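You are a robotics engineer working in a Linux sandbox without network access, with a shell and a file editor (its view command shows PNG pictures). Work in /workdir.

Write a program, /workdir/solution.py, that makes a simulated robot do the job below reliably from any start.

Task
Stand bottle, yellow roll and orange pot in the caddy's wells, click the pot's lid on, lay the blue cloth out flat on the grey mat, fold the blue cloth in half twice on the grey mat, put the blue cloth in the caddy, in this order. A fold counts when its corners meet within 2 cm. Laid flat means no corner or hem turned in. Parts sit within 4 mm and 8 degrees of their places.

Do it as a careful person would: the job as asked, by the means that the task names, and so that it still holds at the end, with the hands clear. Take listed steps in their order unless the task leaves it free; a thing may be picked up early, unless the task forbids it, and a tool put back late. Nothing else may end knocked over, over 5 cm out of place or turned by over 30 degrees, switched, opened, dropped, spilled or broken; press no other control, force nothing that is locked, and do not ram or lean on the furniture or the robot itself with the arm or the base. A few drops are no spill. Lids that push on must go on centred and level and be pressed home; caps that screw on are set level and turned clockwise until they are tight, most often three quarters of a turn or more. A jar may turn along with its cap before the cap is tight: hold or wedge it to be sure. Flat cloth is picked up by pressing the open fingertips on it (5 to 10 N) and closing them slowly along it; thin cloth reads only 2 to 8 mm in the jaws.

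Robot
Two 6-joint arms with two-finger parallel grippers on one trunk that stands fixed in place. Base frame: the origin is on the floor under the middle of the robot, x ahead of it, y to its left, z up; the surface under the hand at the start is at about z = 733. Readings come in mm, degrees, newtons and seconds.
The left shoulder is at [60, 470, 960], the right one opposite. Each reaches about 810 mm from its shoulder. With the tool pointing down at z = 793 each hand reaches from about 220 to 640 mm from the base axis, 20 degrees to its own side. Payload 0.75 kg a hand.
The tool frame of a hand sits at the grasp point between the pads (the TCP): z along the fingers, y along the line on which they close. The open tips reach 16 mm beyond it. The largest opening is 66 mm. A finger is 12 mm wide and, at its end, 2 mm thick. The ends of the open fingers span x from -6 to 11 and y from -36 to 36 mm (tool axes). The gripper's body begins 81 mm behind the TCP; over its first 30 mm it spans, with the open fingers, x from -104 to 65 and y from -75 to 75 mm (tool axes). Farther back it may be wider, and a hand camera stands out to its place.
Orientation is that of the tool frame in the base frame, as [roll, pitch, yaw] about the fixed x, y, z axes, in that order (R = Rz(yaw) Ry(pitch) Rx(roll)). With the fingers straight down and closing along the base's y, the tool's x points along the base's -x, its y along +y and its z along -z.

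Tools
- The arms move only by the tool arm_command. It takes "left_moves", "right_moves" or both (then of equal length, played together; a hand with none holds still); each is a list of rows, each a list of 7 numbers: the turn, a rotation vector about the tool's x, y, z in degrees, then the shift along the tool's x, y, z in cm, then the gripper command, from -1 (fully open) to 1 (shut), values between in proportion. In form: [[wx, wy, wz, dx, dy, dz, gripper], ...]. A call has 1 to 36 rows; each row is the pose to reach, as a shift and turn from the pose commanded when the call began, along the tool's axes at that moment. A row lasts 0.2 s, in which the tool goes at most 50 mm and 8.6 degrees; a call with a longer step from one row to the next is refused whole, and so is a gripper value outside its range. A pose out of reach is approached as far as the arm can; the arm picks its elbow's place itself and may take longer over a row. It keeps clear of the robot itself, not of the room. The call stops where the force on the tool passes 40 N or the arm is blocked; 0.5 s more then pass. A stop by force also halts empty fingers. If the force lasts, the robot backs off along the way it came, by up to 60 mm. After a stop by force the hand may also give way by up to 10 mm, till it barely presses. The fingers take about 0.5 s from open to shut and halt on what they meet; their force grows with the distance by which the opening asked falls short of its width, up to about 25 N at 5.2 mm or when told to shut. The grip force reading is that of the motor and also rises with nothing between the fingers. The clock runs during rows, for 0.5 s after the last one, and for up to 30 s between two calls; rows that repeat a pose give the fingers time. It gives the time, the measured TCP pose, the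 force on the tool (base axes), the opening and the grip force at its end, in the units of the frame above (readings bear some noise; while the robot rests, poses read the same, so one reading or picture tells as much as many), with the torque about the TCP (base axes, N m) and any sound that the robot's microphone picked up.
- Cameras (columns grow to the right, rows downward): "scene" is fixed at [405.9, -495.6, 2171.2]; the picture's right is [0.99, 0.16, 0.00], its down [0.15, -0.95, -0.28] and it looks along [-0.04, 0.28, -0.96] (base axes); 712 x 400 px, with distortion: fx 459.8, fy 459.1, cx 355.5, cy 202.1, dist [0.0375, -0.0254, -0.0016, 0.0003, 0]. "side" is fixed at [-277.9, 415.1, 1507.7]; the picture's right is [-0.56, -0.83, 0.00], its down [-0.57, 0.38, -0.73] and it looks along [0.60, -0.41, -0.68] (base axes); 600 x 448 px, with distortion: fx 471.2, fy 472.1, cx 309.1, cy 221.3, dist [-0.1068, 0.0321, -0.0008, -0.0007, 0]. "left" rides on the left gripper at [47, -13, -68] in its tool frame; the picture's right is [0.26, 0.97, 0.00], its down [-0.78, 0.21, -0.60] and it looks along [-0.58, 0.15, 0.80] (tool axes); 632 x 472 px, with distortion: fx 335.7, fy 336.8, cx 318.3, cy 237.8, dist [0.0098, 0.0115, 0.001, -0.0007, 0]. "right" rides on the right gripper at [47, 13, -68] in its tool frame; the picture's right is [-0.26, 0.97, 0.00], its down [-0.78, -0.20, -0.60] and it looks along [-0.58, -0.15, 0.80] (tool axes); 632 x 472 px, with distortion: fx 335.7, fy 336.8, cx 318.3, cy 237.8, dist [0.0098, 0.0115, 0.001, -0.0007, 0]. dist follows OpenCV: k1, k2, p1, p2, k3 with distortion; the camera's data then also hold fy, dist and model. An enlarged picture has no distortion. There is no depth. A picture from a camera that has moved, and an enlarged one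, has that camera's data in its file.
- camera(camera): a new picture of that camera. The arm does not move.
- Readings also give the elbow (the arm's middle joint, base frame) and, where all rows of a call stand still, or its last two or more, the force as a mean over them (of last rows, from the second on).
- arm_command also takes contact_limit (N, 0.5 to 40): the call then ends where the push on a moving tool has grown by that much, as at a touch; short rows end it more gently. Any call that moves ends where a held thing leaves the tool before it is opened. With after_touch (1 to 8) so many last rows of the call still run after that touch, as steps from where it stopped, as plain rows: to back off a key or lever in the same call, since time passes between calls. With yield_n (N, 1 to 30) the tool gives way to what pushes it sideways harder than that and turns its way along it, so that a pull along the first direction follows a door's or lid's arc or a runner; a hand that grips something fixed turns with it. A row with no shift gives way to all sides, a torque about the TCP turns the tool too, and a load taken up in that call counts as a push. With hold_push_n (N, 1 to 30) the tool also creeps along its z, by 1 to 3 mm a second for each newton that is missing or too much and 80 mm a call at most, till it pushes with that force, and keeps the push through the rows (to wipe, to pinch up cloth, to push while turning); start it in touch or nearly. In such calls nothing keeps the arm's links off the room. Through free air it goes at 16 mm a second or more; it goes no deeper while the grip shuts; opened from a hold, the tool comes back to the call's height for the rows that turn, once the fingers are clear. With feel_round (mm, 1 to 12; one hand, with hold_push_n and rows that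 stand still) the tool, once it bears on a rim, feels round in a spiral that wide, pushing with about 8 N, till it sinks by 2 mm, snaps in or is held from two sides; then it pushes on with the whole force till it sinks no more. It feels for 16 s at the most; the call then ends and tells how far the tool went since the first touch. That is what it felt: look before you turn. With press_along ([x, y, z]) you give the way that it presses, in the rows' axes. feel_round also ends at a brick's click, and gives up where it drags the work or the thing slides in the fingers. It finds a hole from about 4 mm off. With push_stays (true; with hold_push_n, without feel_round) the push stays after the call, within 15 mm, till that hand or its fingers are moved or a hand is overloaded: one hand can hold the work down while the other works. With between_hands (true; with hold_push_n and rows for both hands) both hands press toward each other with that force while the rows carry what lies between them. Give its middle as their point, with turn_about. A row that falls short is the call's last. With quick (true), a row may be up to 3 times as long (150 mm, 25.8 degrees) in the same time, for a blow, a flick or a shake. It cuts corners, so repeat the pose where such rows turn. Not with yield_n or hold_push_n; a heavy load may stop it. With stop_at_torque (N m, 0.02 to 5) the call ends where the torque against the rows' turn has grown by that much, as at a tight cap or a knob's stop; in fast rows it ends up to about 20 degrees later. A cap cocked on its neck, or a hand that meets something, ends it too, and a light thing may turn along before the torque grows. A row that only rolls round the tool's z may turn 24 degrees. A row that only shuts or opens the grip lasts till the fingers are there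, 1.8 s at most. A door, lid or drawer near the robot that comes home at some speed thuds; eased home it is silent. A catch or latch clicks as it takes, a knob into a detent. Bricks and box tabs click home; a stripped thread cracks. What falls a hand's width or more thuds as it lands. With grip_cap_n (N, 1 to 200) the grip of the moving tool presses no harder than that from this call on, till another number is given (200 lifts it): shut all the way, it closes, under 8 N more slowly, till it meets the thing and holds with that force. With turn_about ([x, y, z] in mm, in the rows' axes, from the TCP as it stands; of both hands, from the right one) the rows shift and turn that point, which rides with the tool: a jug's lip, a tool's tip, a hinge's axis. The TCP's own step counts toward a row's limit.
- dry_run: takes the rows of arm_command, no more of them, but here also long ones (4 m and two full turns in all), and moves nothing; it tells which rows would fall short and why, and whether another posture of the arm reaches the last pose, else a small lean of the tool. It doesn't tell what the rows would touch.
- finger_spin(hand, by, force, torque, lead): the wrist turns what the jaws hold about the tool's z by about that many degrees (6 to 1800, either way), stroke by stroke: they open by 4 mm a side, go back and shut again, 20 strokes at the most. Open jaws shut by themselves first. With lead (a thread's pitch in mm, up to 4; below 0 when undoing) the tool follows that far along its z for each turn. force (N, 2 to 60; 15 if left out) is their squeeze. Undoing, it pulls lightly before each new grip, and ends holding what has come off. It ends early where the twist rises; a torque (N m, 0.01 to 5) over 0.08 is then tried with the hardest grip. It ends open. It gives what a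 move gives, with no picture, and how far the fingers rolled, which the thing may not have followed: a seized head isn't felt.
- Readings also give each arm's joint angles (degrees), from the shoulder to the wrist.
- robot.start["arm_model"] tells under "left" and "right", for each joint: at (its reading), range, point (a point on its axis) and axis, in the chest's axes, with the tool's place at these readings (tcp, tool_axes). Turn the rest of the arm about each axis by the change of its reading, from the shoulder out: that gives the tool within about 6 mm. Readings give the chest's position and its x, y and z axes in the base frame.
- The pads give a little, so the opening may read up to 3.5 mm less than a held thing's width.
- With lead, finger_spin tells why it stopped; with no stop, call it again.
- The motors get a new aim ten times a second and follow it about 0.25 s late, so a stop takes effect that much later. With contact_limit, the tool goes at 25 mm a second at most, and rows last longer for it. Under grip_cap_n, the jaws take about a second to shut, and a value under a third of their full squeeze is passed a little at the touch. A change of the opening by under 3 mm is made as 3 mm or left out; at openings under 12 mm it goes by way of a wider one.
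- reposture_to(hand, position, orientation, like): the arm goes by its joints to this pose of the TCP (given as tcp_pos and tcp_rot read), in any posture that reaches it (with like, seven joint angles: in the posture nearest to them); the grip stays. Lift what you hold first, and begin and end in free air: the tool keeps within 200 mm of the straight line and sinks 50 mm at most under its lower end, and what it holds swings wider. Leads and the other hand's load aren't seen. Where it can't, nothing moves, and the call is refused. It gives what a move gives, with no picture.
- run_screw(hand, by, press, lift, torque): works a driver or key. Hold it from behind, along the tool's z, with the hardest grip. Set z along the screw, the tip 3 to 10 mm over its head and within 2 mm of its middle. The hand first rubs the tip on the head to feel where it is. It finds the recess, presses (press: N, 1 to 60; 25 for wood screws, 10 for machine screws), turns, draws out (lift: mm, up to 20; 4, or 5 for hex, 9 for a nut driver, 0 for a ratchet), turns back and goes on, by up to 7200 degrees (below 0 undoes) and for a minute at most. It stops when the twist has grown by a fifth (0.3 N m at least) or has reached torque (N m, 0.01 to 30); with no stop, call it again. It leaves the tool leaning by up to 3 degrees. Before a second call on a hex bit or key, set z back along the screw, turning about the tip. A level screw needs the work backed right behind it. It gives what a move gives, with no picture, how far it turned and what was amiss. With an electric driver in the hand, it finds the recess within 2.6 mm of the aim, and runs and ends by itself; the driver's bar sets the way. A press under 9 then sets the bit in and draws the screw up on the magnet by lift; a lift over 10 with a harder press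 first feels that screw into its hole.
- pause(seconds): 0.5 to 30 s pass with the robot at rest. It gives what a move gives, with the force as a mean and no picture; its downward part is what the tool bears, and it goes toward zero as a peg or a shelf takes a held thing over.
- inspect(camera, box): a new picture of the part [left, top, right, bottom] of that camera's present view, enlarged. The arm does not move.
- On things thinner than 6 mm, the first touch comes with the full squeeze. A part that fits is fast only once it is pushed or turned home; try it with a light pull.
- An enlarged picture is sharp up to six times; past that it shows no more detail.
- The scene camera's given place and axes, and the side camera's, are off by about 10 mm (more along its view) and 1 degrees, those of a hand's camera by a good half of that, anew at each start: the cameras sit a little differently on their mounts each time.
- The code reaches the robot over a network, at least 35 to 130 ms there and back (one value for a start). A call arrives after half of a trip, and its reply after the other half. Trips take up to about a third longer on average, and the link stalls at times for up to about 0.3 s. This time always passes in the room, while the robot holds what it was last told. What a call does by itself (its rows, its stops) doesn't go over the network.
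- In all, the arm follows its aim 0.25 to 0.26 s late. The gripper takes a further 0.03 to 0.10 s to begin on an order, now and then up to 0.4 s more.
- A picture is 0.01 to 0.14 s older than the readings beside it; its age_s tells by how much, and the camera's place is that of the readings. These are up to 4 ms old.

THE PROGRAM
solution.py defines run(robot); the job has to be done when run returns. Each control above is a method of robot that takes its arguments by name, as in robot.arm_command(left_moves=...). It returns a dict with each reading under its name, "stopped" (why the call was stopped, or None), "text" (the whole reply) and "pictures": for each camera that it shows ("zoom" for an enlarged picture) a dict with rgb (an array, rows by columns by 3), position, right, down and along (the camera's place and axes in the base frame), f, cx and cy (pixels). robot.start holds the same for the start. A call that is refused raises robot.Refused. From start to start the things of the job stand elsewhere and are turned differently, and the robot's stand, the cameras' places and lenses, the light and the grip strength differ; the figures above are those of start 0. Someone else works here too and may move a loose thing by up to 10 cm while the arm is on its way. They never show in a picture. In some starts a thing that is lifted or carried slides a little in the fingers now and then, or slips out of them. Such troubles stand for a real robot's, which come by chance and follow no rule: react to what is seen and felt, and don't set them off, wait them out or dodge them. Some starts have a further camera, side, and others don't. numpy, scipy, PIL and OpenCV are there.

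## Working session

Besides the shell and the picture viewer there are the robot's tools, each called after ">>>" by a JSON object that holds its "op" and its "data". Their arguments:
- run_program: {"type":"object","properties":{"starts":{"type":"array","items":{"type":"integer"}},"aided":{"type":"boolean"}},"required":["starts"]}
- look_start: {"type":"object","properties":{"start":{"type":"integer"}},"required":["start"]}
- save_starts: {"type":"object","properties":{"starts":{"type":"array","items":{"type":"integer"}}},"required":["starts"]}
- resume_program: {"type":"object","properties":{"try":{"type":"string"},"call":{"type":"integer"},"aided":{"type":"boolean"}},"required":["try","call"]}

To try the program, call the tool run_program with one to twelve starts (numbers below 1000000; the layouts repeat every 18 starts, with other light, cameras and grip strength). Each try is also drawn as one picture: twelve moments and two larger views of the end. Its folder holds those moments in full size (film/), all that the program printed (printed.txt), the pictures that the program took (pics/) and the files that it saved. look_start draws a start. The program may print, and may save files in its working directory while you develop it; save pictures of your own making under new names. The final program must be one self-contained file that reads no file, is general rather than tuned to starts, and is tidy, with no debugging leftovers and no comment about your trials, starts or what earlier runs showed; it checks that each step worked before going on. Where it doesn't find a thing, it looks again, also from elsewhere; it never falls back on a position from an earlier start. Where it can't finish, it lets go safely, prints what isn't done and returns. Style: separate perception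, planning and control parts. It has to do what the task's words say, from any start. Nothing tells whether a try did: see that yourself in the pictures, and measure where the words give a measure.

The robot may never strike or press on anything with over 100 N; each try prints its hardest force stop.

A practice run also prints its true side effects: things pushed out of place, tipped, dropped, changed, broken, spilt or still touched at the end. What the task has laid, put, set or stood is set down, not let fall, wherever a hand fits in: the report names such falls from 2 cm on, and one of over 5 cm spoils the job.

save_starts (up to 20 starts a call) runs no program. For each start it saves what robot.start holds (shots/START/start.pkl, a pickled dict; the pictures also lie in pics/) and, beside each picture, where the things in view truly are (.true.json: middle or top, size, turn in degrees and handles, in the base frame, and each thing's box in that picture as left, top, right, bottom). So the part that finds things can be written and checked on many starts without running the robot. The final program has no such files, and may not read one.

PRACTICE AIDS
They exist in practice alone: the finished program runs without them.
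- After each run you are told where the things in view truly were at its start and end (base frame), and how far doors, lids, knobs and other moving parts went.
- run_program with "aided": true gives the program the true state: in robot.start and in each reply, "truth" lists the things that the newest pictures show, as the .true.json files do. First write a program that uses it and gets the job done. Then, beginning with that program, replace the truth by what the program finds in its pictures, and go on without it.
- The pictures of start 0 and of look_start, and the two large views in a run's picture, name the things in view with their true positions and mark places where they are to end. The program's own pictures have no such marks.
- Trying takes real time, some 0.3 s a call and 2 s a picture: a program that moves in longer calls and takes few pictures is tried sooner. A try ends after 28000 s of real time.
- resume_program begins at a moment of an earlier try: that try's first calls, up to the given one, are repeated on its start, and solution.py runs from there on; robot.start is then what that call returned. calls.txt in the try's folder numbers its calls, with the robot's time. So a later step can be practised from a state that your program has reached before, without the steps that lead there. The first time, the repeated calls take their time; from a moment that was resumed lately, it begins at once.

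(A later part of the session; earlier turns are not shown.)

```bash
cd /workdir && cat src/00_head.py src/50_control.py src/60_setup.py src/30_cloth_sight.py
```

```text
"""Pack the cleaning caddy.

The bottle, the roll and the pot are stood in their wells, the lid is clicked on,
and the cloth is spread on the mat, folded twice and laid in the caddy's tray.
Lengths are in mm, angles in degrees, forces in N.
"""
import itertools
import math

import cv2
import numpy as np
from scipy import ndimage
from scipy.optimize import least_squares
from scipy.spatial.transform import Rotation

TABLE_Z = 730.0
MAT_Z = 733.0
MAT_SIDE = 370.0
TIP_REACH = 16.0
TIPS = np.array([1.1, 0.0, TIP_REACH])
PADS = np.array([1.1, 0.0, 8.0])
FULL_OPENING = 66.0
# Cuts through a finger, in tool axes: z, least and greatest x, least and greatest distance from the jaw's face.
FINGER_SECTIONS = ((TIP_REACH, -4, 6.2, 0, 2), (1, -9.3, 9.1, 0.5, 9.5), (-14, -14.5, 12, 1, 17),
                   (-30, -20.5, 15, 2, 23), (-45, -26, 18, 3, 28))


class Failure(Exception):
    """A step that could not be done."""


# =============================================================================
# Control: arms and cameras
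# =============================================================================

class Arm:
    """What is known of one arm: its model, its last readings and what it was last told."""

    def __init__(self, name, start):
        self.name, self.side = name, 1 if name == "left" else -1
        chest = frame(start["chest position"], np.array(start["chest axes"], float).T)
        self.kinematics = Kinematics(start["arm_model"][name], chest)
        self.read(start)
        self.start_afresh(self.read_pose)
        self.aim_opening = min(self.opening, FULL_OPENING)
        self.mount = inverse(self.read_pose) @ given_pose(start["pictures"][name])

    def read(self, reply):
        axes = Rotation.from_euler("xyz", reply[self.name + "_tcp_rot"], degrees=True).as_matrix()
        self.read_pose = frame(reply[self.name + "_tcp_pos"], axes)
        self.joints = np.array(reply[self.name + "_joint angles"], float)[Kinematics.JOINTS]
        self.opening = float(reply[self.name + "_gripper_width"])
        self.force = np.array(reply.get(self.name + "_mean force", reply[self.name + "_wrist_force"]), float)

    @property
    def pose(self):
        return self.kinematics.true_pose(self.read_pose, self.joints)

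    @property
    def position(self):
        return self.pose[:3, 3]

    @property
    def tips(self):
        return apply(self.pose, TIPS)

    def start_afresh(self, command):
        """The motors have been given a new aim by something else than rows."""
        self.command, self.aim = command, self.pose
        self.drive, self.bias = np.zeros(6), np.zeros(6)

    def next_command(self, pose):
        """The command that takes the tool on to the pose, each joint led by what friction holds it back."""
        solve = self.kinematics.solve
        self.drive = np.clip(self.drive + wrap(solve(pose) - solve(self.aim)) / 0.12, -1, 1)
        self.aim = pose
        lever = norm(self.kinematics.shoulder_to_wrist(pose)[:2])
        friction = np.array([0.24, 0.08 + 0.001 * lever, 0.3, 0.12, 0.04, 0.26])
        return self.kinematics.motor_pose(pose, self.drive * friction + self.bias)

    def learn_sag(self):
        """In free air, what the tool lacks of its aim is added to the commands to come."""
        error = wrap(self.kinematics.solve(self.aim) - self.kinematics.solve(self.pose))
        self.bias, self.aim = np.clip(self.bias + error, -2.5, 2.5), self.pose

    def between(self, start, end, share):
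        """A pose on the straight way, turning the way that keeps the wrist within its range."""
        (yaw0, lean0), (yaw1, lean1) = yaw_and_lean(start), yaw_and_lean(end)
        yaw0, yaw1 = (self.unwound(yaw, pose) for yaw, pose in ((yaw0, start), (yaw1, end)))
        return hand_pose(start[:3, 3] + share * (end[:3, 3] - start[:3, 3]),
                         yaw0 + share * (yaw1 - yaw0), lean0 + share * (lean1 - lean0))

    def unwound(self, yaw, pose):
        azimuth = self.kinematics.azimuth(pose[:3, 3] - self.kinematics.hand * pose[:3, 2])
        return azimuth + wrap(yaw - azimuth)


class Rig:
    """The robot's controls, in true poses of the base frame."""

    ROWS = 36

    def __init__(self, robot):
        self.robot = robot
        self.left, self.right = Arm("left", robot.start), Arm("right", robot.start)
        self.arms = (self.left, self.right)
        self.fixed_views = {name: View(picture) for name, picture in robot.start["pictures"].items()
                            if name in ("scene", "side")}
        self.heard = ""

    def other(self, arm):
        return self.right if arm is self.left else self.left

    def _take(self, reply):
        self.reply = reply
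        self.heard += " ".join(line for line in reply["text"].lower().splitlines() if line.startswith("heard"))
        for arm in self.arms:
            arm.read(reply)
        return reply

    def play(self, tracks, pressing=False, **options):
        """Play rows of (pose, opening) for each arm; False if the robot cut them short."""
        rows = self._within_row_limits({arm: [(arm.next_command(pose), opening) for pose, opening in track]
                                        for arm, track in tracks.items()})
        for first in range(0, len(next(iter(rows.values()))), self.ROWS):
            moves = {}
            for arm, commands in rows.items():
                part = commands[first:first + self.ROWS]
                moves[arm.name + "_moves"] = [self._row(arm.command, *row) for row in part]
                arm.command, arm.aim_opening = part[-1]
            reply = self._take(self.robot.arm_command(**moves, **options))
            if reply["stopped"] or "out of reach" in reply["text"]:
                for arm in tracks:
                    arm.start_afresh(arm.read_pose)
                return False
        for arm in tracks:
            if "hold_push_n" in options:
                arm.start_afresh(arm.read_pose)
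            elif not pressing:
                arm.learn_sag()
        return True

    @staticmethod
    def _within_row_limits(rows):
        short = {arm: [] for arm in rows}
        for k in range(len(next(iter(rows.values())))):
            steps = {arm: (rows[arm][k - 1][0] if k else arm.command, *rows[arm][k]) for arm in rows}
            count = max(1, math.ceil(max(max(np.divide(pose_gap(a, b), (48.0, 8.3))) for a, b, _ in steps.values())))
            for arm, (a, b, opening) in steps.items():
                short[arm] += [(blend(a, b, (n + 1) / count), opening) for n in range(count)]
        return short

    def reposture(self, arm, pose):
        """Go to the pose by the joints, ending elbow up with the wrist unflipped."""
        command = arm.kinematics.motor_pose(pose)
        like = np.insert(arm.kinematics.solve(pose), 2, 0.0)
        angles = Rotation.from_matrix(command[:3, :3]).as_euler("xyz", degrees=True)
        self._take(self.robot.reposture_to(hand=arm.name, position=command[:3, 3].tolist(),
                                           orientation=angles.tolist(), like=like.tolist()))
        arm.start_afresh(command)

    @staticmethod
    def _row(origin, command, opening):
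        step = inverse(origin) @ command
        grip = float(np.clip(1 - 2 * opening / FULL_OPENING, -1, 1))
        return [*map(float, rotation_vector(step[:3, :3])), *map(float, step[:3, 3] / 10), grip]

    def move(self, ways, speed=200.0, opening=None, rest=0, **options):
        """Move arms together along straight lines through equally many poses each."""
        ways = {arm: [arm.aim] + (way if isinstance(way, list) else [way]) for arm, way in ways.items()}
        tracks = {arm: [] for arm in ways}
        for leg in range(len(next(iter(ways.values()))) - 1):
            rows = 0
            for arm, way in ways.items():
                start, end = way[leg], way[leg + 1]
                quarters = [arm.between(start, end, share) for share in np.linspace(0, 1, 5)]
                distance, angle = 4 * np.max([pose_gap(a, b) for a, b in zip(quarters, quarters[1:])], 0)
                rows = max(rows, math.ceil(distance / (0.2 * speed) - 1e-6), math.ceil(angle / 7.0 - 1e-3))
            for arm, way in ways.items():
                width = arm.aim_opening if opening is None else opening
                tracks[arm] += [(arm.between(way[leg], way[leg + 1], (k + 1) / rows), width) for k in range(rows)]
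        for arm, way in ways.items():
            tracks[arm] += [(way[-1], arm.aim_opening if opening is None else opening)] * (rest + (not tracks[arm]))
        return self.play(tracks, **options)

    def settle(self, goals, tolerance=1.0, tries=4):
        """Work off what friction and sag leave between the tools and their goals."""
        for _ in range(tries):
            ways = {arm: goal for arm, goal in goals.items()
                    if max(np.divide(pose_gap(arm.pose, goal), (1.0, 0.6))) > tolerance}
            if not ways or not self.move(ways, speed=60, rest=2):
                break

    def go(self, arm, way, tolerance=None, **options):
        done = self.move({arm: way}, **options)
        if done and tolerance:
            self.settle({arm: way[-1] if isinstance(way, list) else way}, tolerance)
        return done

    def travel(self, goals, height=905.0, **options):
        """Take the tools to their goals over the top of all that stands on the table."""
        ways = {}
        for arm, goal in goals.items():
            ends = [within_reach(arm, shifted(pose, UP * max(0.0, height - pose[2, 3]))) for pose in (arm.aim, goal)]
            ways[arm] = ends + [goal]
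        return self.move(ways, **options)

    def set_opening(self, arms, opening, rows=1, **options):
        """Bring the jaws to the opening, over so many rows."""
        return self.play({arm: [(arm.aim, width) for width in np.linspace(arm.aim_opening, opening, rows + 1)[1:]]
                          for arm in arms}, **options)

    def pause(self, seconds):
        self._take(self.robot.pause(seconds=seconds))

    def hand_view(self, arm):
        view = View(self.robot.camera(camera=arm.name)["pictures"][arm.name], arm.pose @ arm.mount)
        hide_fingers(view, arm.pose, arm.opening)
        return view

    def glimpse(self, arm):
        picture = self.robot.camera(camera=arm.name)["pictures"][arm.name]
        return Glimpse(View(picture), arm.read_pose, arm.joints, arm.opening)

    def overview(self, camera="scene"):
        return View(self.robot.camera(camera=camera)["pictures"][camera], self.fixed_views[camera].pose)

    def close_up(self, points, camera="scene"):
        """An enlarged picture from a fixed camera of the part that holds the points."""
        whole = self.fixed_views[camera]
        pixels = whole.project(points)
        low = np.clip(pixels.min(0) - 3, 0, whole.size - 20)
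        high = np.clip(pixels.max(0) + 3, low + 20, whole.size)
        reply = self.robot.inspect(camera=camera, box=[int(v) for v in (*low, *high)])
        return View(reply["pictures"]["zoom"], whole.pose)


# =============================================================================
# Control: getting ready
# =============================================================================

def park_pose(arm):
    """Folded back over the robot's own stand, out of the fixed cameras' way."""
    return hand_pose([150.0, arm.side * 215.0, 1010.0], -arm.side * 75.0)


def park(rig, arms=None):
    goals = {arm: park_pose(arm) for arm in arms or rig.arms if pose_gap(arm.aim, park_pose(arm))[0] > 30}
    if goals:
        rig.travel(goals)


def gauge_poses(arm, mat):
    """Poses, as varied as the work's, from which the hand's camera sees the mat's edges."""
    poses = []
    for x, y, z, yaw, lean, towards in ((-150, 150, 985, 0, 0, 0), (-70, 200, 930, -75, 5, 0),
                                        (-30, 120, 880, -115, 25, -20), (-10, 40, 950, 0, 30, 10),
                                        (-90, 10, 900, 75, 15, -20), (-140, 60, 850, 35, 0, 0)):
        position = at_height(mat.point(x, arm.side * y), z)
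        azimuth = arm.kinematics.azimuth(position)
        pose = hand_pose(position, azimuth + arm.side * yaw, lean * heading(azimuth + arm.side * towards))
        while arm.kinematics.slack(pose) < 25:
            pose = shifted(pose, at_height(-10 * heading(azimuth), 0))
        poses.append(pose)
    return poses


def calibrate(rig):
    """Find the mat, and gauge both arms and the fixed cameras on it."""
    park(rig)
    mat = find_mat(rig.overview())
    if mat is None:
        raise Failure("the grey mat was not found")
    gauges = []
    for arm in rig.arms:
        glimpses = []
        for pose in gauge_poses(arm, mat):
            rig.go(arm, pose, speed=200, opening=FULL_OPENING, rest=2)
            glimpses.append(rig.glimpse(arm))
        park(rig, [arm])
        gauges.append(ArmGauge(arm.kinematics, arm.mount, glimpses))
    mounts, mat, shares = fit_arms(gauges, mat)
    if min(shares) < 0.5:
        raise Failure("the arms could not be gauged on the mat")
    for arm, mount in zip(rig.arms, mounts):
        arm.mount, arm.aim = mount, arm.pose
    for camera, whole in list(rig.fixed_views.items()):
        view = rig.close_up(np.concatenate([mat.corners + d for d in at_height(rectangle(35, 35), 0)]), camera)
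        rough = find_mat(view)
        fit = rough and fit_fixed_camera(view, rough, 40.0)
        if fit:
            whole.pose = mat.pose @ inverse(fit[1].pose) @ fit[0]
        elif camera == "scene":
            raise Failure("the scene camera could not be gauged on the mat")
        else:
            del rig.fixed_views[camera]
    return mat


# =============================================================================
# Perception: the cloth's outline
# =============================================================================

CLOTH_SIDE = 293.0
CLOTH_Z = 735.0


class Corner:
    """A point of an outline, with the ways that the outline goes on from it."""

    def __init__(self, index, point, ahead, behind):
        self.index, self.point = index, point
        self.angle = (bearing(behind) - bearing(ahead)) % 360
        self.inward = heading(bearing(ahead) + self.angle / 2)


class Cloth:
    """The cloth as it shows from above: its outline runs anticlockwise, a point every mm."""

    def __init__(self, outline):
        closed = np.concatenate([outline, outline[:1]])
        gone = np.concatenate([[0], np.cumsum(np.linalg.norm(np.diff(closed, axis=0), axis=1))])
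        self.outline = np.stack([np.interp(np.arange(0, gone[-1]), gone, closed[:, k]) for k in (0, 1)], 1)
        moments = cv2.moments(self.outline.astype(np.float32))
        self.centre = np.array([moments["m10"], moments["m01"]]) / moments["m00"]
        self.spread = moments["m00"] / CLOTH_SIDE ** 2

    def depth(self, xy):
        """How far the point lies inside the outline."""
        return cv2.pointPolygonTest(self.outline.astype(np.float32), (float(xy[0]), float(xy[1])), True)

    def entry(self, xy, way, margin):
        """The point on the line through xy that lies by the margin behind where the line enters the cloth."""
        steps = np.arange(-25.0, 40.0)
        inside = [self.depth(xy + step * way) > 0 for step in steps]
        return xy + (steps[np.argmax(inside)] + margin) * way if any(inside) else xy

    def corner_at(self, index, span=30):
        near = self.outline[(index + np.arange(-span, span + 1)) % len(self.outline)]
        ahead, behind = (unit(part.mean(0) - near[span]) for part in (near[-span // 2:], near[:span // 2]))
        return Corner(index, near[span], ahead, behind)

    def corners(self, widest=135.0, span=22):
        """The outline's points, sharpest first."""
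        ahead, behind = (np.roll(self.outline, shift, 0) - self.outline for shift in (-span, span))
        angles = np.degrees(np.arctan2(*behind.T[::-1]) - np.arctan2(*ahead.T[::-1])) % 360
        angles = ndimage.gaussian_filter1d(angles, 1.5, mode="wrap")
        sharpest = (angles == ndimage.minimum_filter1d(angles, span + 1, mode="wrap")) & (angles < widest)
        return sorted((self.corner_at(index) for index in np.flatnonzero(sharpest)), key=lambda corner: corner.angle)

    def between(self, first, last):
        """The outline from one corner on to another."""
        return np.roll(self.outline, -first.index, 0)[:(last.index - first.index) % len(self.outline) + 1]

    def ends(self):
        """The two points that lie farthest apart, the left one first."""
        some = self.outline[::2]
        gaps = np.linalg.norm(some[:, None] - some, axis=2)
        ends = [self.corner_at(2 * index) for index in np.unravel_index(gaps.argmax(), gaps.shape)]
        return sorted(ends, key=lambda end: -end.point[1])

    def line_near(self, start, end, within):
        """A point and the direction of the straight line that best fits the outline beside a stretch."""
        along, offsets = unit(end - start), self.outline - start
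        beside = (np.abs(offsets @ along - norm(end - start) / 2) < norm(end - start) / 2)
        beside &= np.abs(offsets @ left_of(along)) < within
        if beside.sum() < 10:
            return start, along
        line = cv2.fitLine(self.outline[beside].astype(np.float32), cv2.DIST_HUBER, 1.5, 0.01, 0.01).ravel()
        return line[2:].astype(float), line[:2] * np.sign(line[:2] @ along)


def crossing(first, second):
    (a, along_a), (b, along_b) = first, second
    slant = along_a @ left_of(along_b)
    return a + along_a * ((b - a) @ left_of(along_b)) / slant if abs(slant) > 0.1 else (a + b) / 2


class Quad:
    """Four straight sides fitted to an outline; the corners run anticlockwise from the near right one."""

    def __init__(self, cloth):
        self.cloth = cloth
        box = cv2.boxPoints(cv2.minAreaRect(cloth.outline.astype(np.float32))).astype(float)
        corners = np.array(sorted(box, key=lambda corner: (bearing(corner - box.mean(0)) + 180) % 360))
        self.corners = np.roll(corners, -corners.sum(1).argmin(), 0)
        for within in (45, 25, 15):
            lines = [cloth.line_near(a + 0.12 * (b - a), b + 0.12 * (a - b), within)
                     for a, b in map(self.side, range(4))]
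            self.corners = np.array([crossing(lines[k - 1], lines[k]) for k in range(4)])
        self.corners = np.array([self._sharpened(k) for k in range(4)])
        self.lengths = np.array([norm(b - a) for a, b in map(self.side, range(4))])
        ways = [bearing(b - a) for a, b in map(self.side, range(4))]
        self.skew = max(abs(wrap(ways[k] - ways[k - 1] - 90)) for k in range(4))
        self.blunt = np.array([-cloth.depth(corner) for corner in self.corners])
        self.waviness = max(abs(cloth.depth(point)) for k in range(4) for point in np.linspace(*self.side(k), 21)[2:-2])

    def side(self, k):
        """Side 0 is the right one, 1 the far one, 2 the left one and 3 the near one."""
        return self.corners[k % 4], self.corners[(k + 1) % 4]

    def _sharpened(self, k):
        """The corner where the ends of its two sides would meet, unless a part of it is missing."""
        corner = self.corners[k]
        ways = [unit(self.corners[(k + step) % 4] - corner) for step in (1, -1)]
        nearer = crossing(*[self.cloth.line_near(corner + 22 * way, corner + 75 * way, 15) for way in ways])
        return nearer if norm(nearer - corner) < 9 else corner


def find_cloth(view, low, high, z=CLOTH_Z):
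    """The largest blue patch of the part of the plan, or None."""
    image = balanced(view)
    tint = (image[..., 2] - image[..., 0]) / (image[..., 2] + 0.04) * (colour_field(view, "blue") > 0.3)
    plan, grid = plan_image(view, tint, low, high, 1.0, z)
    patches, count = ndimage.label(ndimage.binary_opening(plan > 0.36, iterations=2))
    sizes = np.bincount(patches.ravel(), minlength=2)[1:]
    if sizes.max() < 0.08 * CLOTH_SIDE ** 2:
        return None
    patch = ndimage.binary_dilation(patches == sizes.argmax() + 1, iterations=3, mask=plan > 0.36)
    fine = cv2.resize(cv2.GaussianBlur(patch.astype(np.float32), (0, 0), 1.0), None, fx=3, fy=3)
    contours = cv2.findContours((fine > 0.45).astype(np.uint8), cv2.RETR_EXTERNAL, cv2.CHAIN_APPROX_NONE)[0]
    outline = grid[0, 0] + (max(contours, key=len)[:, 0, ::-1] - 1) / 3
    outline = ndimage.gaussian_filter1d(outline, 2.0, axis=0, mode="wrap")
    return Cloth(outline if cv2.contourArea(outline.astype(np.float32), True) > 0 else outline[::-1])
```

```bash
cd /workdir && cat src/70_parts.py
```

```text
# =============================================================================
# Control: keeping track of the table
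# =============================================================================

class Table:
    """Where the things were last seen."""

    def __init__(self, rig, mat):
        self.rig, self.mat = rig, mat
        self.caddy, self.parts, self.cloth_posts = None, {}, []
        far = mat.centre[0] + MAT_SIDE / 2 + WALL_BEYOND_MAT
        self.zones = [((220, mat.centre[1] + y0), (far, mat.centre[1] + y1))
                      for y0, y1 in ((120, 500), (-220, 200), (-620, -140))]

    @property
    def stowed(self):
        return self.caddy.stowed if self.caddy else []

    def floor(self, xy):
        return np.where(self.caddy.covers(xy), FLOOR_Z, self.mat.floor(xy))

    def zone_view(self, zone, camera):
        (x0, y0), (x1, y1) = zone
        return self.rig.close_up(box_points((x0, x1), (y0, y1), (TABLE_Z, 830), 1000), camera)

    def survey(self):
        """With the arms out of the way, find the caddy, the parts that are in it and the others."""
        park(self.rig)
        views, self.parts = [], {}
        for camera in self.rig.fixed_views:
            views += [(self.zone_view(zone, camera), zone) for zone in self.zones]
            if camera == "scene":
                self._note_caddy(views)
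                self.note_cloth(*views[0])
            unsure = [part for part in self.stowed if find_seated(views[2][0], part, self.caddy.seat(part)) is None]
            for part in PARTS:
                if part not in self.parts and (part not in self.stowed or part in unsure):
                    self._note_part(part, views[-3:])
            if all(part in self.parts or part in self.stowed for part in PARTS):
                break

    def _note_caddy(self, views):
        for view, zone in views[::-1]:
            caddy = find_caddy(view, *zone, self.stowed)
            if caddy:
                self.caddy = caddy
                return
        raise Failure("the caddy was not found")

    def _note_part(self, part, views):
        def best(lying):
            finds = [find_part(view, part, (low[0], max(low[1], self.mat.centre[1] - 490)), high, self.floor, lying)
                     for view, (low, high) in views]
            return max(finds, key=lambda find: find[0])

        share, pose = best(False)
        if share < 0.75 and part is not LID:
            share, pose = max((share, pose), best(True), key=lambda find: find[0])
        if share > SEEN:
            if norm((pose[:3, 3] - self.caddy.seat(part))[:2]) < 8 and part is not LID:
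                self.stowed.extend({part} - set(self.stowed))
            elif part not in self.stowed or (share > 0.7 and norm((pose[:3, 3] - self.caddy.seat(part))[:2]) > 45):
                self.parts[part] = pose
                self.caddy.stowed = [other for other in self.stowed if other is not part]

    def note_cloth(self, view, zone):
        blue, grid = plan_image(view, colour_field(view, "blue"), *zone, 5.0, 745.0)
        cloth = ndimage.binary_opening(blue > 0.5, iterations=4)
        self.cloth_posts = [(*xy, 20, 790) for xy in grid[::4, ::4][cloth[::4, ::4]]]

    def obstacles(self, without=None):
        walls = Outline.polygon(TRAY_CENTRE + rectangle(TRAY_HALF, TRAY_HALF), 0, 18).points
        posts = self.cloth_posts + [(*self.caddy.point(xy)[:2], 7, RIM_Z) for xy in walls]
        for part in PARTS:
            posts.append((*self.caddy.seat(part)[:2], part.radius + 4, RIM_Z))
            pose = frame(self.caddy.seat(part)) if part in self.stowed else self.parts.get(part)
            if part is not without and pose is not None:
                top = part.hull(pose)[:, 2].max()
                posts += [(*apply(pose, UP * z)[:2], part.radius, top) for z in np.linspace(0, part.height, 4)]
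        return Obstacles(self.mat, posts)

    def refit_caddy(self, view, hold):
        """Take the caddy's place from a hand camera's picture; False if that doesn't show it there."""
        for part in self.stowed:
            view.hide(part.hull(frame(self.caddy.seat(part))), margin=4)
        view.hide(hold.part.hull(hold.pose), margin=2)
        caddy, share = self.caddy.fitted(view, least_seen=0.12)
        if share > 0.45:
            self.caddy = caddy
        return share > 0.45

    def caddy_stayed(self):
        """Whether a fixed camera shows the caddy where it was, though an arm may hide some of it."""
        for camera in self.rig.fixed_views:
            caddy, share = self.caddy.fitted(self.zone_view(self.zones[2], camera))
            if share > 0.3 and norm(caddy.seat(POT) - self.caddy.seat(POT)) < 5:
                return True
        return False


# =============================================================================
# Control: putting the round parts in the caddy
# =============================================================================

class Mishap(Exception):
    """Something isn't where it was, or has left the hand: look again and go on from there."""


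class Stower:
    """Brings the round parts to the caddy: the left hand passes them over the mat to the right one."""

    TRIES = 12
    CARRY_HEIGHT = 14.0

    def __init__(self, rig, table):
        self.rig, self.table = rig, table

    def stow(self, part):
        table = self.table
        for _ in range(self.TRIES):
            if part in table.stowed:
                return
            try:
                if part in table.parts:
                    self._advance(part, table.parts[part])
            except Mishap as mishap:
                print(f"{mishap}; looking again")
            table.survey()
        if part not in table.stowed:
            raise Failure(f"the {part.name} could not be put in its place")

    def _advance(self, part, pose):
        """Take the part one stage further."""
        rig, table = self.rig, self.table
        obstacles, seat = table.obstacles(part), table.caddy.seat(part)
        facing = bearing(table.caddy.point((0, 40)) - seat)
        arms = (rig.right, rig.left) if table.mat.local(pose[:2, 3])[1] < 100 else (rig.left, rig.right)
        for arm in arms:
            goal = seat if arm is rig.right else relay_spot(table.mat, obstacles)

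            def planner(pose):
                if tilt(pose) > 45:
                    return plan_righting(arm, part, pose, obstacles)
                return plan_transfer(arm, part, pose[:3, 3], goal, obstacles, facing if arm is rig.right else None)

            if planner(pose):
                hold, yaw = self._take(arm, part, pose, planner)
                if yaw is None:
                    self._put_aside(hold, "lay on its side")
                elif arm is rig.left:
                    self._carry(hold, goal, yaw)
                    self._set_down(hold, goal, yaw)
                else:
                    self._insert(hold, yaw)
                return
        raise Mishap(f"neither hand reaches the {part.name}")

    @staticmethod
    def _depth(part):
        return 7.0 if part is LID else RIM_Z - FLOOR_Z

    def _take(self, arm, part, pose, planner):
        """Look at the part from just above it, then grip it; returns the hold and the hand's yaw for the goal."""
        rig, table, lying, plan = self.rig, self.table, tilt(pose) > 45, None
        over = 14 + (part.radius if lying else part.height - part.grip_height)
        for _ in range(6):
            if plan is None:
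                plan = planner(pose)
                if plan is None:
                    raise Mishap(f"the {part.name} is out of this hand's reach")
                hover = shifted(grasp_pose(part, pose, *plan[:2]), (over + 24) * UP)
                rig.travel({arm: within_reach(arm, hover)}, opening=part_opening(part), rest=2)
            share, seen = find_part(rig.hand_view(arm), part, pose[:2, 3] - 130, pose[:2, 3] + 130, table.floor, lying)
            if share < SEEN:
                raise Mishap(f"the {part.name} is no longer where it was")
            moved = max(norm(apply(seen, z * UP)[:2] - apply(pose, z * UP)[:2]) for z in (0, part.height))
            pose = frame(at_height(seen[:2, 3], table.floor(seen[:2, 3]) + lying * part.radius), seen[:3, :3])
            grasp = grasp_pose(part, pose, *plan[:2])
            if moved > 12:
                plan = None
            elif moved < 2.5 and pose_gap(arm.pose, shifted(grasp, over * UP))[0] < 4:
                break
            else:
                rig.go(arm, shifted(grasp, over * UP), tolerance=1.5, speed=80, rest=1)
        else:
            raise Mishap(f"the hand could not be brought over the {part.name}")
        if not rig.go(arm, shifted(grasp, 8 * UP), speed=80, contact_limit=14):
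            raise Mishap(f"the fingers met something beside the {part.name}")
        rig.go(arm, grasp, speed=40, rest=1)
        rig.set_opening([arm], part.grip_width + 4, rows=2)
        rig.set_opening([arm], 0, pressing=True)
        if abs(arm.opening - part.grip_width) > 5:
            rig.set_opening([arm], part_opening(part))
            raise Mishap(f"the {part.name} was missed")
        grip = inverse(arm.pose) @ pose
        grip[1, 3] -= apply(grip, part.grip_height * UP)[1]
        return Hold(arm, part, arm.pose @ grip), plan[2]

    def _check(self, hold):
        if hold.lost:
            self._let_go(hold, FULL_OPENING)
            raise Mishap(f"the {hold.part.name} has slipped out of the hand")

    def _look_at(self, hold):
        """A picture from the hand, which also tells how the part now sits in it."""
        self._check(hold)
        view = self.rig.hand_view(hold.arm)
        pose = find_held(view, hold.part, hold.arm.pose, [hold.arm.pose @ hold.first_grip, hold.pose])
        if pose is not None:
            hold.grip = inverse(hold.arm.pose) @ pose
        return view

    def _watch(self, hold):
        view = self._look_at(hold)
        if hold.loose:
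            self._put_aside(hold, "slid in the fingers")
        return view

    def _carry(self, hold, goal, yaw):
        """Carry the part low, round what stands in the way and watching it, till it hangs over the goal."""
        arm, part = hold.arm, hold.part
        obstacles = self.table.obstacles(part)
        start_yaw = arm.unwound(yaw_and_lean(arm.pose)[0], arm.pose)
        way = obstacles.low_way(hold.foot[:2], goal, part.radius) + UP * self.CARRY_HEIGHT
        yaws = start_yaw + (yaw - start_yaw) * np.maximum(np.linspace(-1.5, 1, len(way)), 0)
        hands = [hold.hand_for(foot, turn) for foot, turn in zip(way, yaws)]
        rises = [max(obstacles.raised(pose, arm.opening)[2, 3] - pose[2, 3]
                     for pose in (arm.between(a, b, share) for share in (0, 0.33, 0.67, 1)))
                 for a, b in zip(hands, hands[1:])]
        for k, (foot, turn) in enumerate(zip(way, yaws)):
            foot = foot + UP * max(rises[max(k - 1, 0):k + 1])
            self.rig.go(arm, within_reach(arm, hold.hand_for(foot, turn), 3), speed=120)
            view = self._watch(hold)
            if goal[2] > RIM_Z - 1 and norm(foot[:2] - goal[:2]) < 120:
                self.table.refit_caddy(view, hold)

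    def _put_aside(self, hold, trouble):
        """Right the part and stand it on the nearest free spot, to look round and grip it anew."""
        arm, part = hold.arm, hold.part
        obstacles = self.table.obstacles(part)
        self._look_at(hold)
        here = apply(hold.pose, part.grip_height * UP)[:2]
        spot = obstacles.free_spot(here, part.radius)
        spot = at_height(spot, self.table.floor(spot))
        top = obstacles.top(np.linspace(here, spot[:2], 9), part.radius + 5).max() + self.CARRY_HEIGHT
        yaw = righting_yaw(hold, spot, obstacles)
        over = hold.hand_for(at_height(spot, top), yaw)
        level = max(over[2, 3], arm.position[2] + top - part.hull(hold.pose)[:, 2].min())
        way = [obstacles.raised(frame(at_height(pose[:2, 3], level), pose[:3, :3]), arm.opening)
               for pose in (arm.between(arm.aim, over, share) for share in np.linspace(0, 1, 4))]
        self.rig.go(arm, [within_reach(arm, pose, 3) for pose in way], speed=80, rest=1)
        self._set_down(hold, spot, yaw)
        raise Mishap(f"the {part.name} {trouble} and was set down")

    def _set_down(self, hold, spot, yaw):
        for _ in range(3):
            self.rig.go(hold.arm, hold.hand_for(spot + 7 * UP, yaw), speed=50, rest=1)
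            self._look_at(hold)
            if tilt(hold.pose) < 3 and hold.foot[2] > spot[2] + 2:
                break
        self.rig.go(hold.arm, hold.hand_for(spot - 2 * UP, yaw), speed=25, rest=1, pressing=True)
        self._check(hold)
        self._let_go(hold, part_opening(hold.part) + 8 * hold.loose)

    def _let_go(self, hold, opening):
        arm, part = hold.arm, hold.part
        self.rig.play({arm: [(arm.aim, width) for width in (arm.opening, arm.opening + 6, opening)]}, pressing=True)
        clear = shifted(arm.pose, UP * max(10.0, part.hull(hold.pose)[:, 2].max() + 16 - arm.tips[2]))
        self.rig.go(arm, within_reach(arm, clear, 3), speed=60, rest=1)

    def _align(self, hold, yaw):
        """Bring the part's foot over the mouth of its place, seeing both in one picture."""
        for _ in range(3):
            if not self.table.refit_caddy(self._watch(hold), hold) and not self.table.caddy_stayed():
                self._put_aside(hold, "has no caddy under it")
            mouth = self.table.caddy.seat(hold.part) + UP * (self._depth(hold.part) + 5)
            if norm((hold.foot - mouth)[:2]) < 1.5 and abs(hold.foot[2] - mouth[2]) < 2.5 and tilt(hold.pose) < 1.5:
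                break
            self.rig.go(hold.arm, hold.hand_for(mouth, yaw), tolerance=1.2, speed=40, rest=1)

    def _feed(self, hold, yaw):
        """Lower the part by small steps, steering against its drift; whether it has gone into the mouth."""
        seat, depth, lead = self.table.caddy.seat(hold.part), self._depth(hold.part), np.zeros(3)
        for below in range(-2, 13, 2):
            self.rig.go(hold.arm, hold.hand_for(seat + lead + UP * (depth - below), yaw), speed=20, rest=1, pressing=True)
            self._check(hold)
            if hold.foot[2] < seat[2] + depth - (2.5 if hold.part is LID else 6):
                return True
            if hold.arm.force[2] > 12:
                break
            lead[:2] += 0.7 * (seat - hold.foot)[:2]
        return False

    def _press_home(self, hold):
        """Push the part straight down; whether it has come to its seat, the lid with a snap."""
        rig, arm, seat = self.rig, hold.arm, self.table.caddy.seat(hold.part)
        home = shifted(arm.aim, UP * (seat[2] - apply(arm.aim, hold.grip[:3, 3])[2]))
        for beyond in (3, 7, 12, 18, 25, 33) if hold.part is LID else (3, 8):
            free = rig.go(arm, shifted(home, -beyond * UP), speed=25, rest=2, pressing=True)
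            done = "snap" in rig.heard or "click" in rig.heard if hold.part is LID else hold.foot[2] < seat[2] + 2.5
            if done or not free or arm.force[2] > 30:
                break
        rig.go(arm, shifted(home, UP * (arm.position[2] - home[2, 3] - 1)), speed=50, pressing=True)
        return done or (hold.part is LID and hold.foot[2] < seat[2] + 1.5)

    def _insert(self, hold, yaw):
        rig, table, arm, part = self.rig, self.table, hold.arm, hold.part
        if not table.caddy_stayed():
            self._let_go(hold, part_opening(part))
            raise Mishap("the caddy is no longer where it was")
        self._carry(hold, table.caddy.seat(part) + UP * self._depth(part), yaw)
        for _ in range(6):
            self._align(hold, yaw)
            rig.heard = ""
            if self._feed(hold, yaw) and self._press_home(hold):
                self._let_go(hold, part.grip_width + 10)
                table.stowed.append(part)
                return
            above = table.caddy.seat(part)[2] + self._depth(part) + 8
            rig.go(arm, shifted(arm.aim, UP * (above - apply(arm.aim, hold.grip[:3, 3])[2])), speed=40, rest=1)
        self._put_aside(hold, "would not go in")
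```

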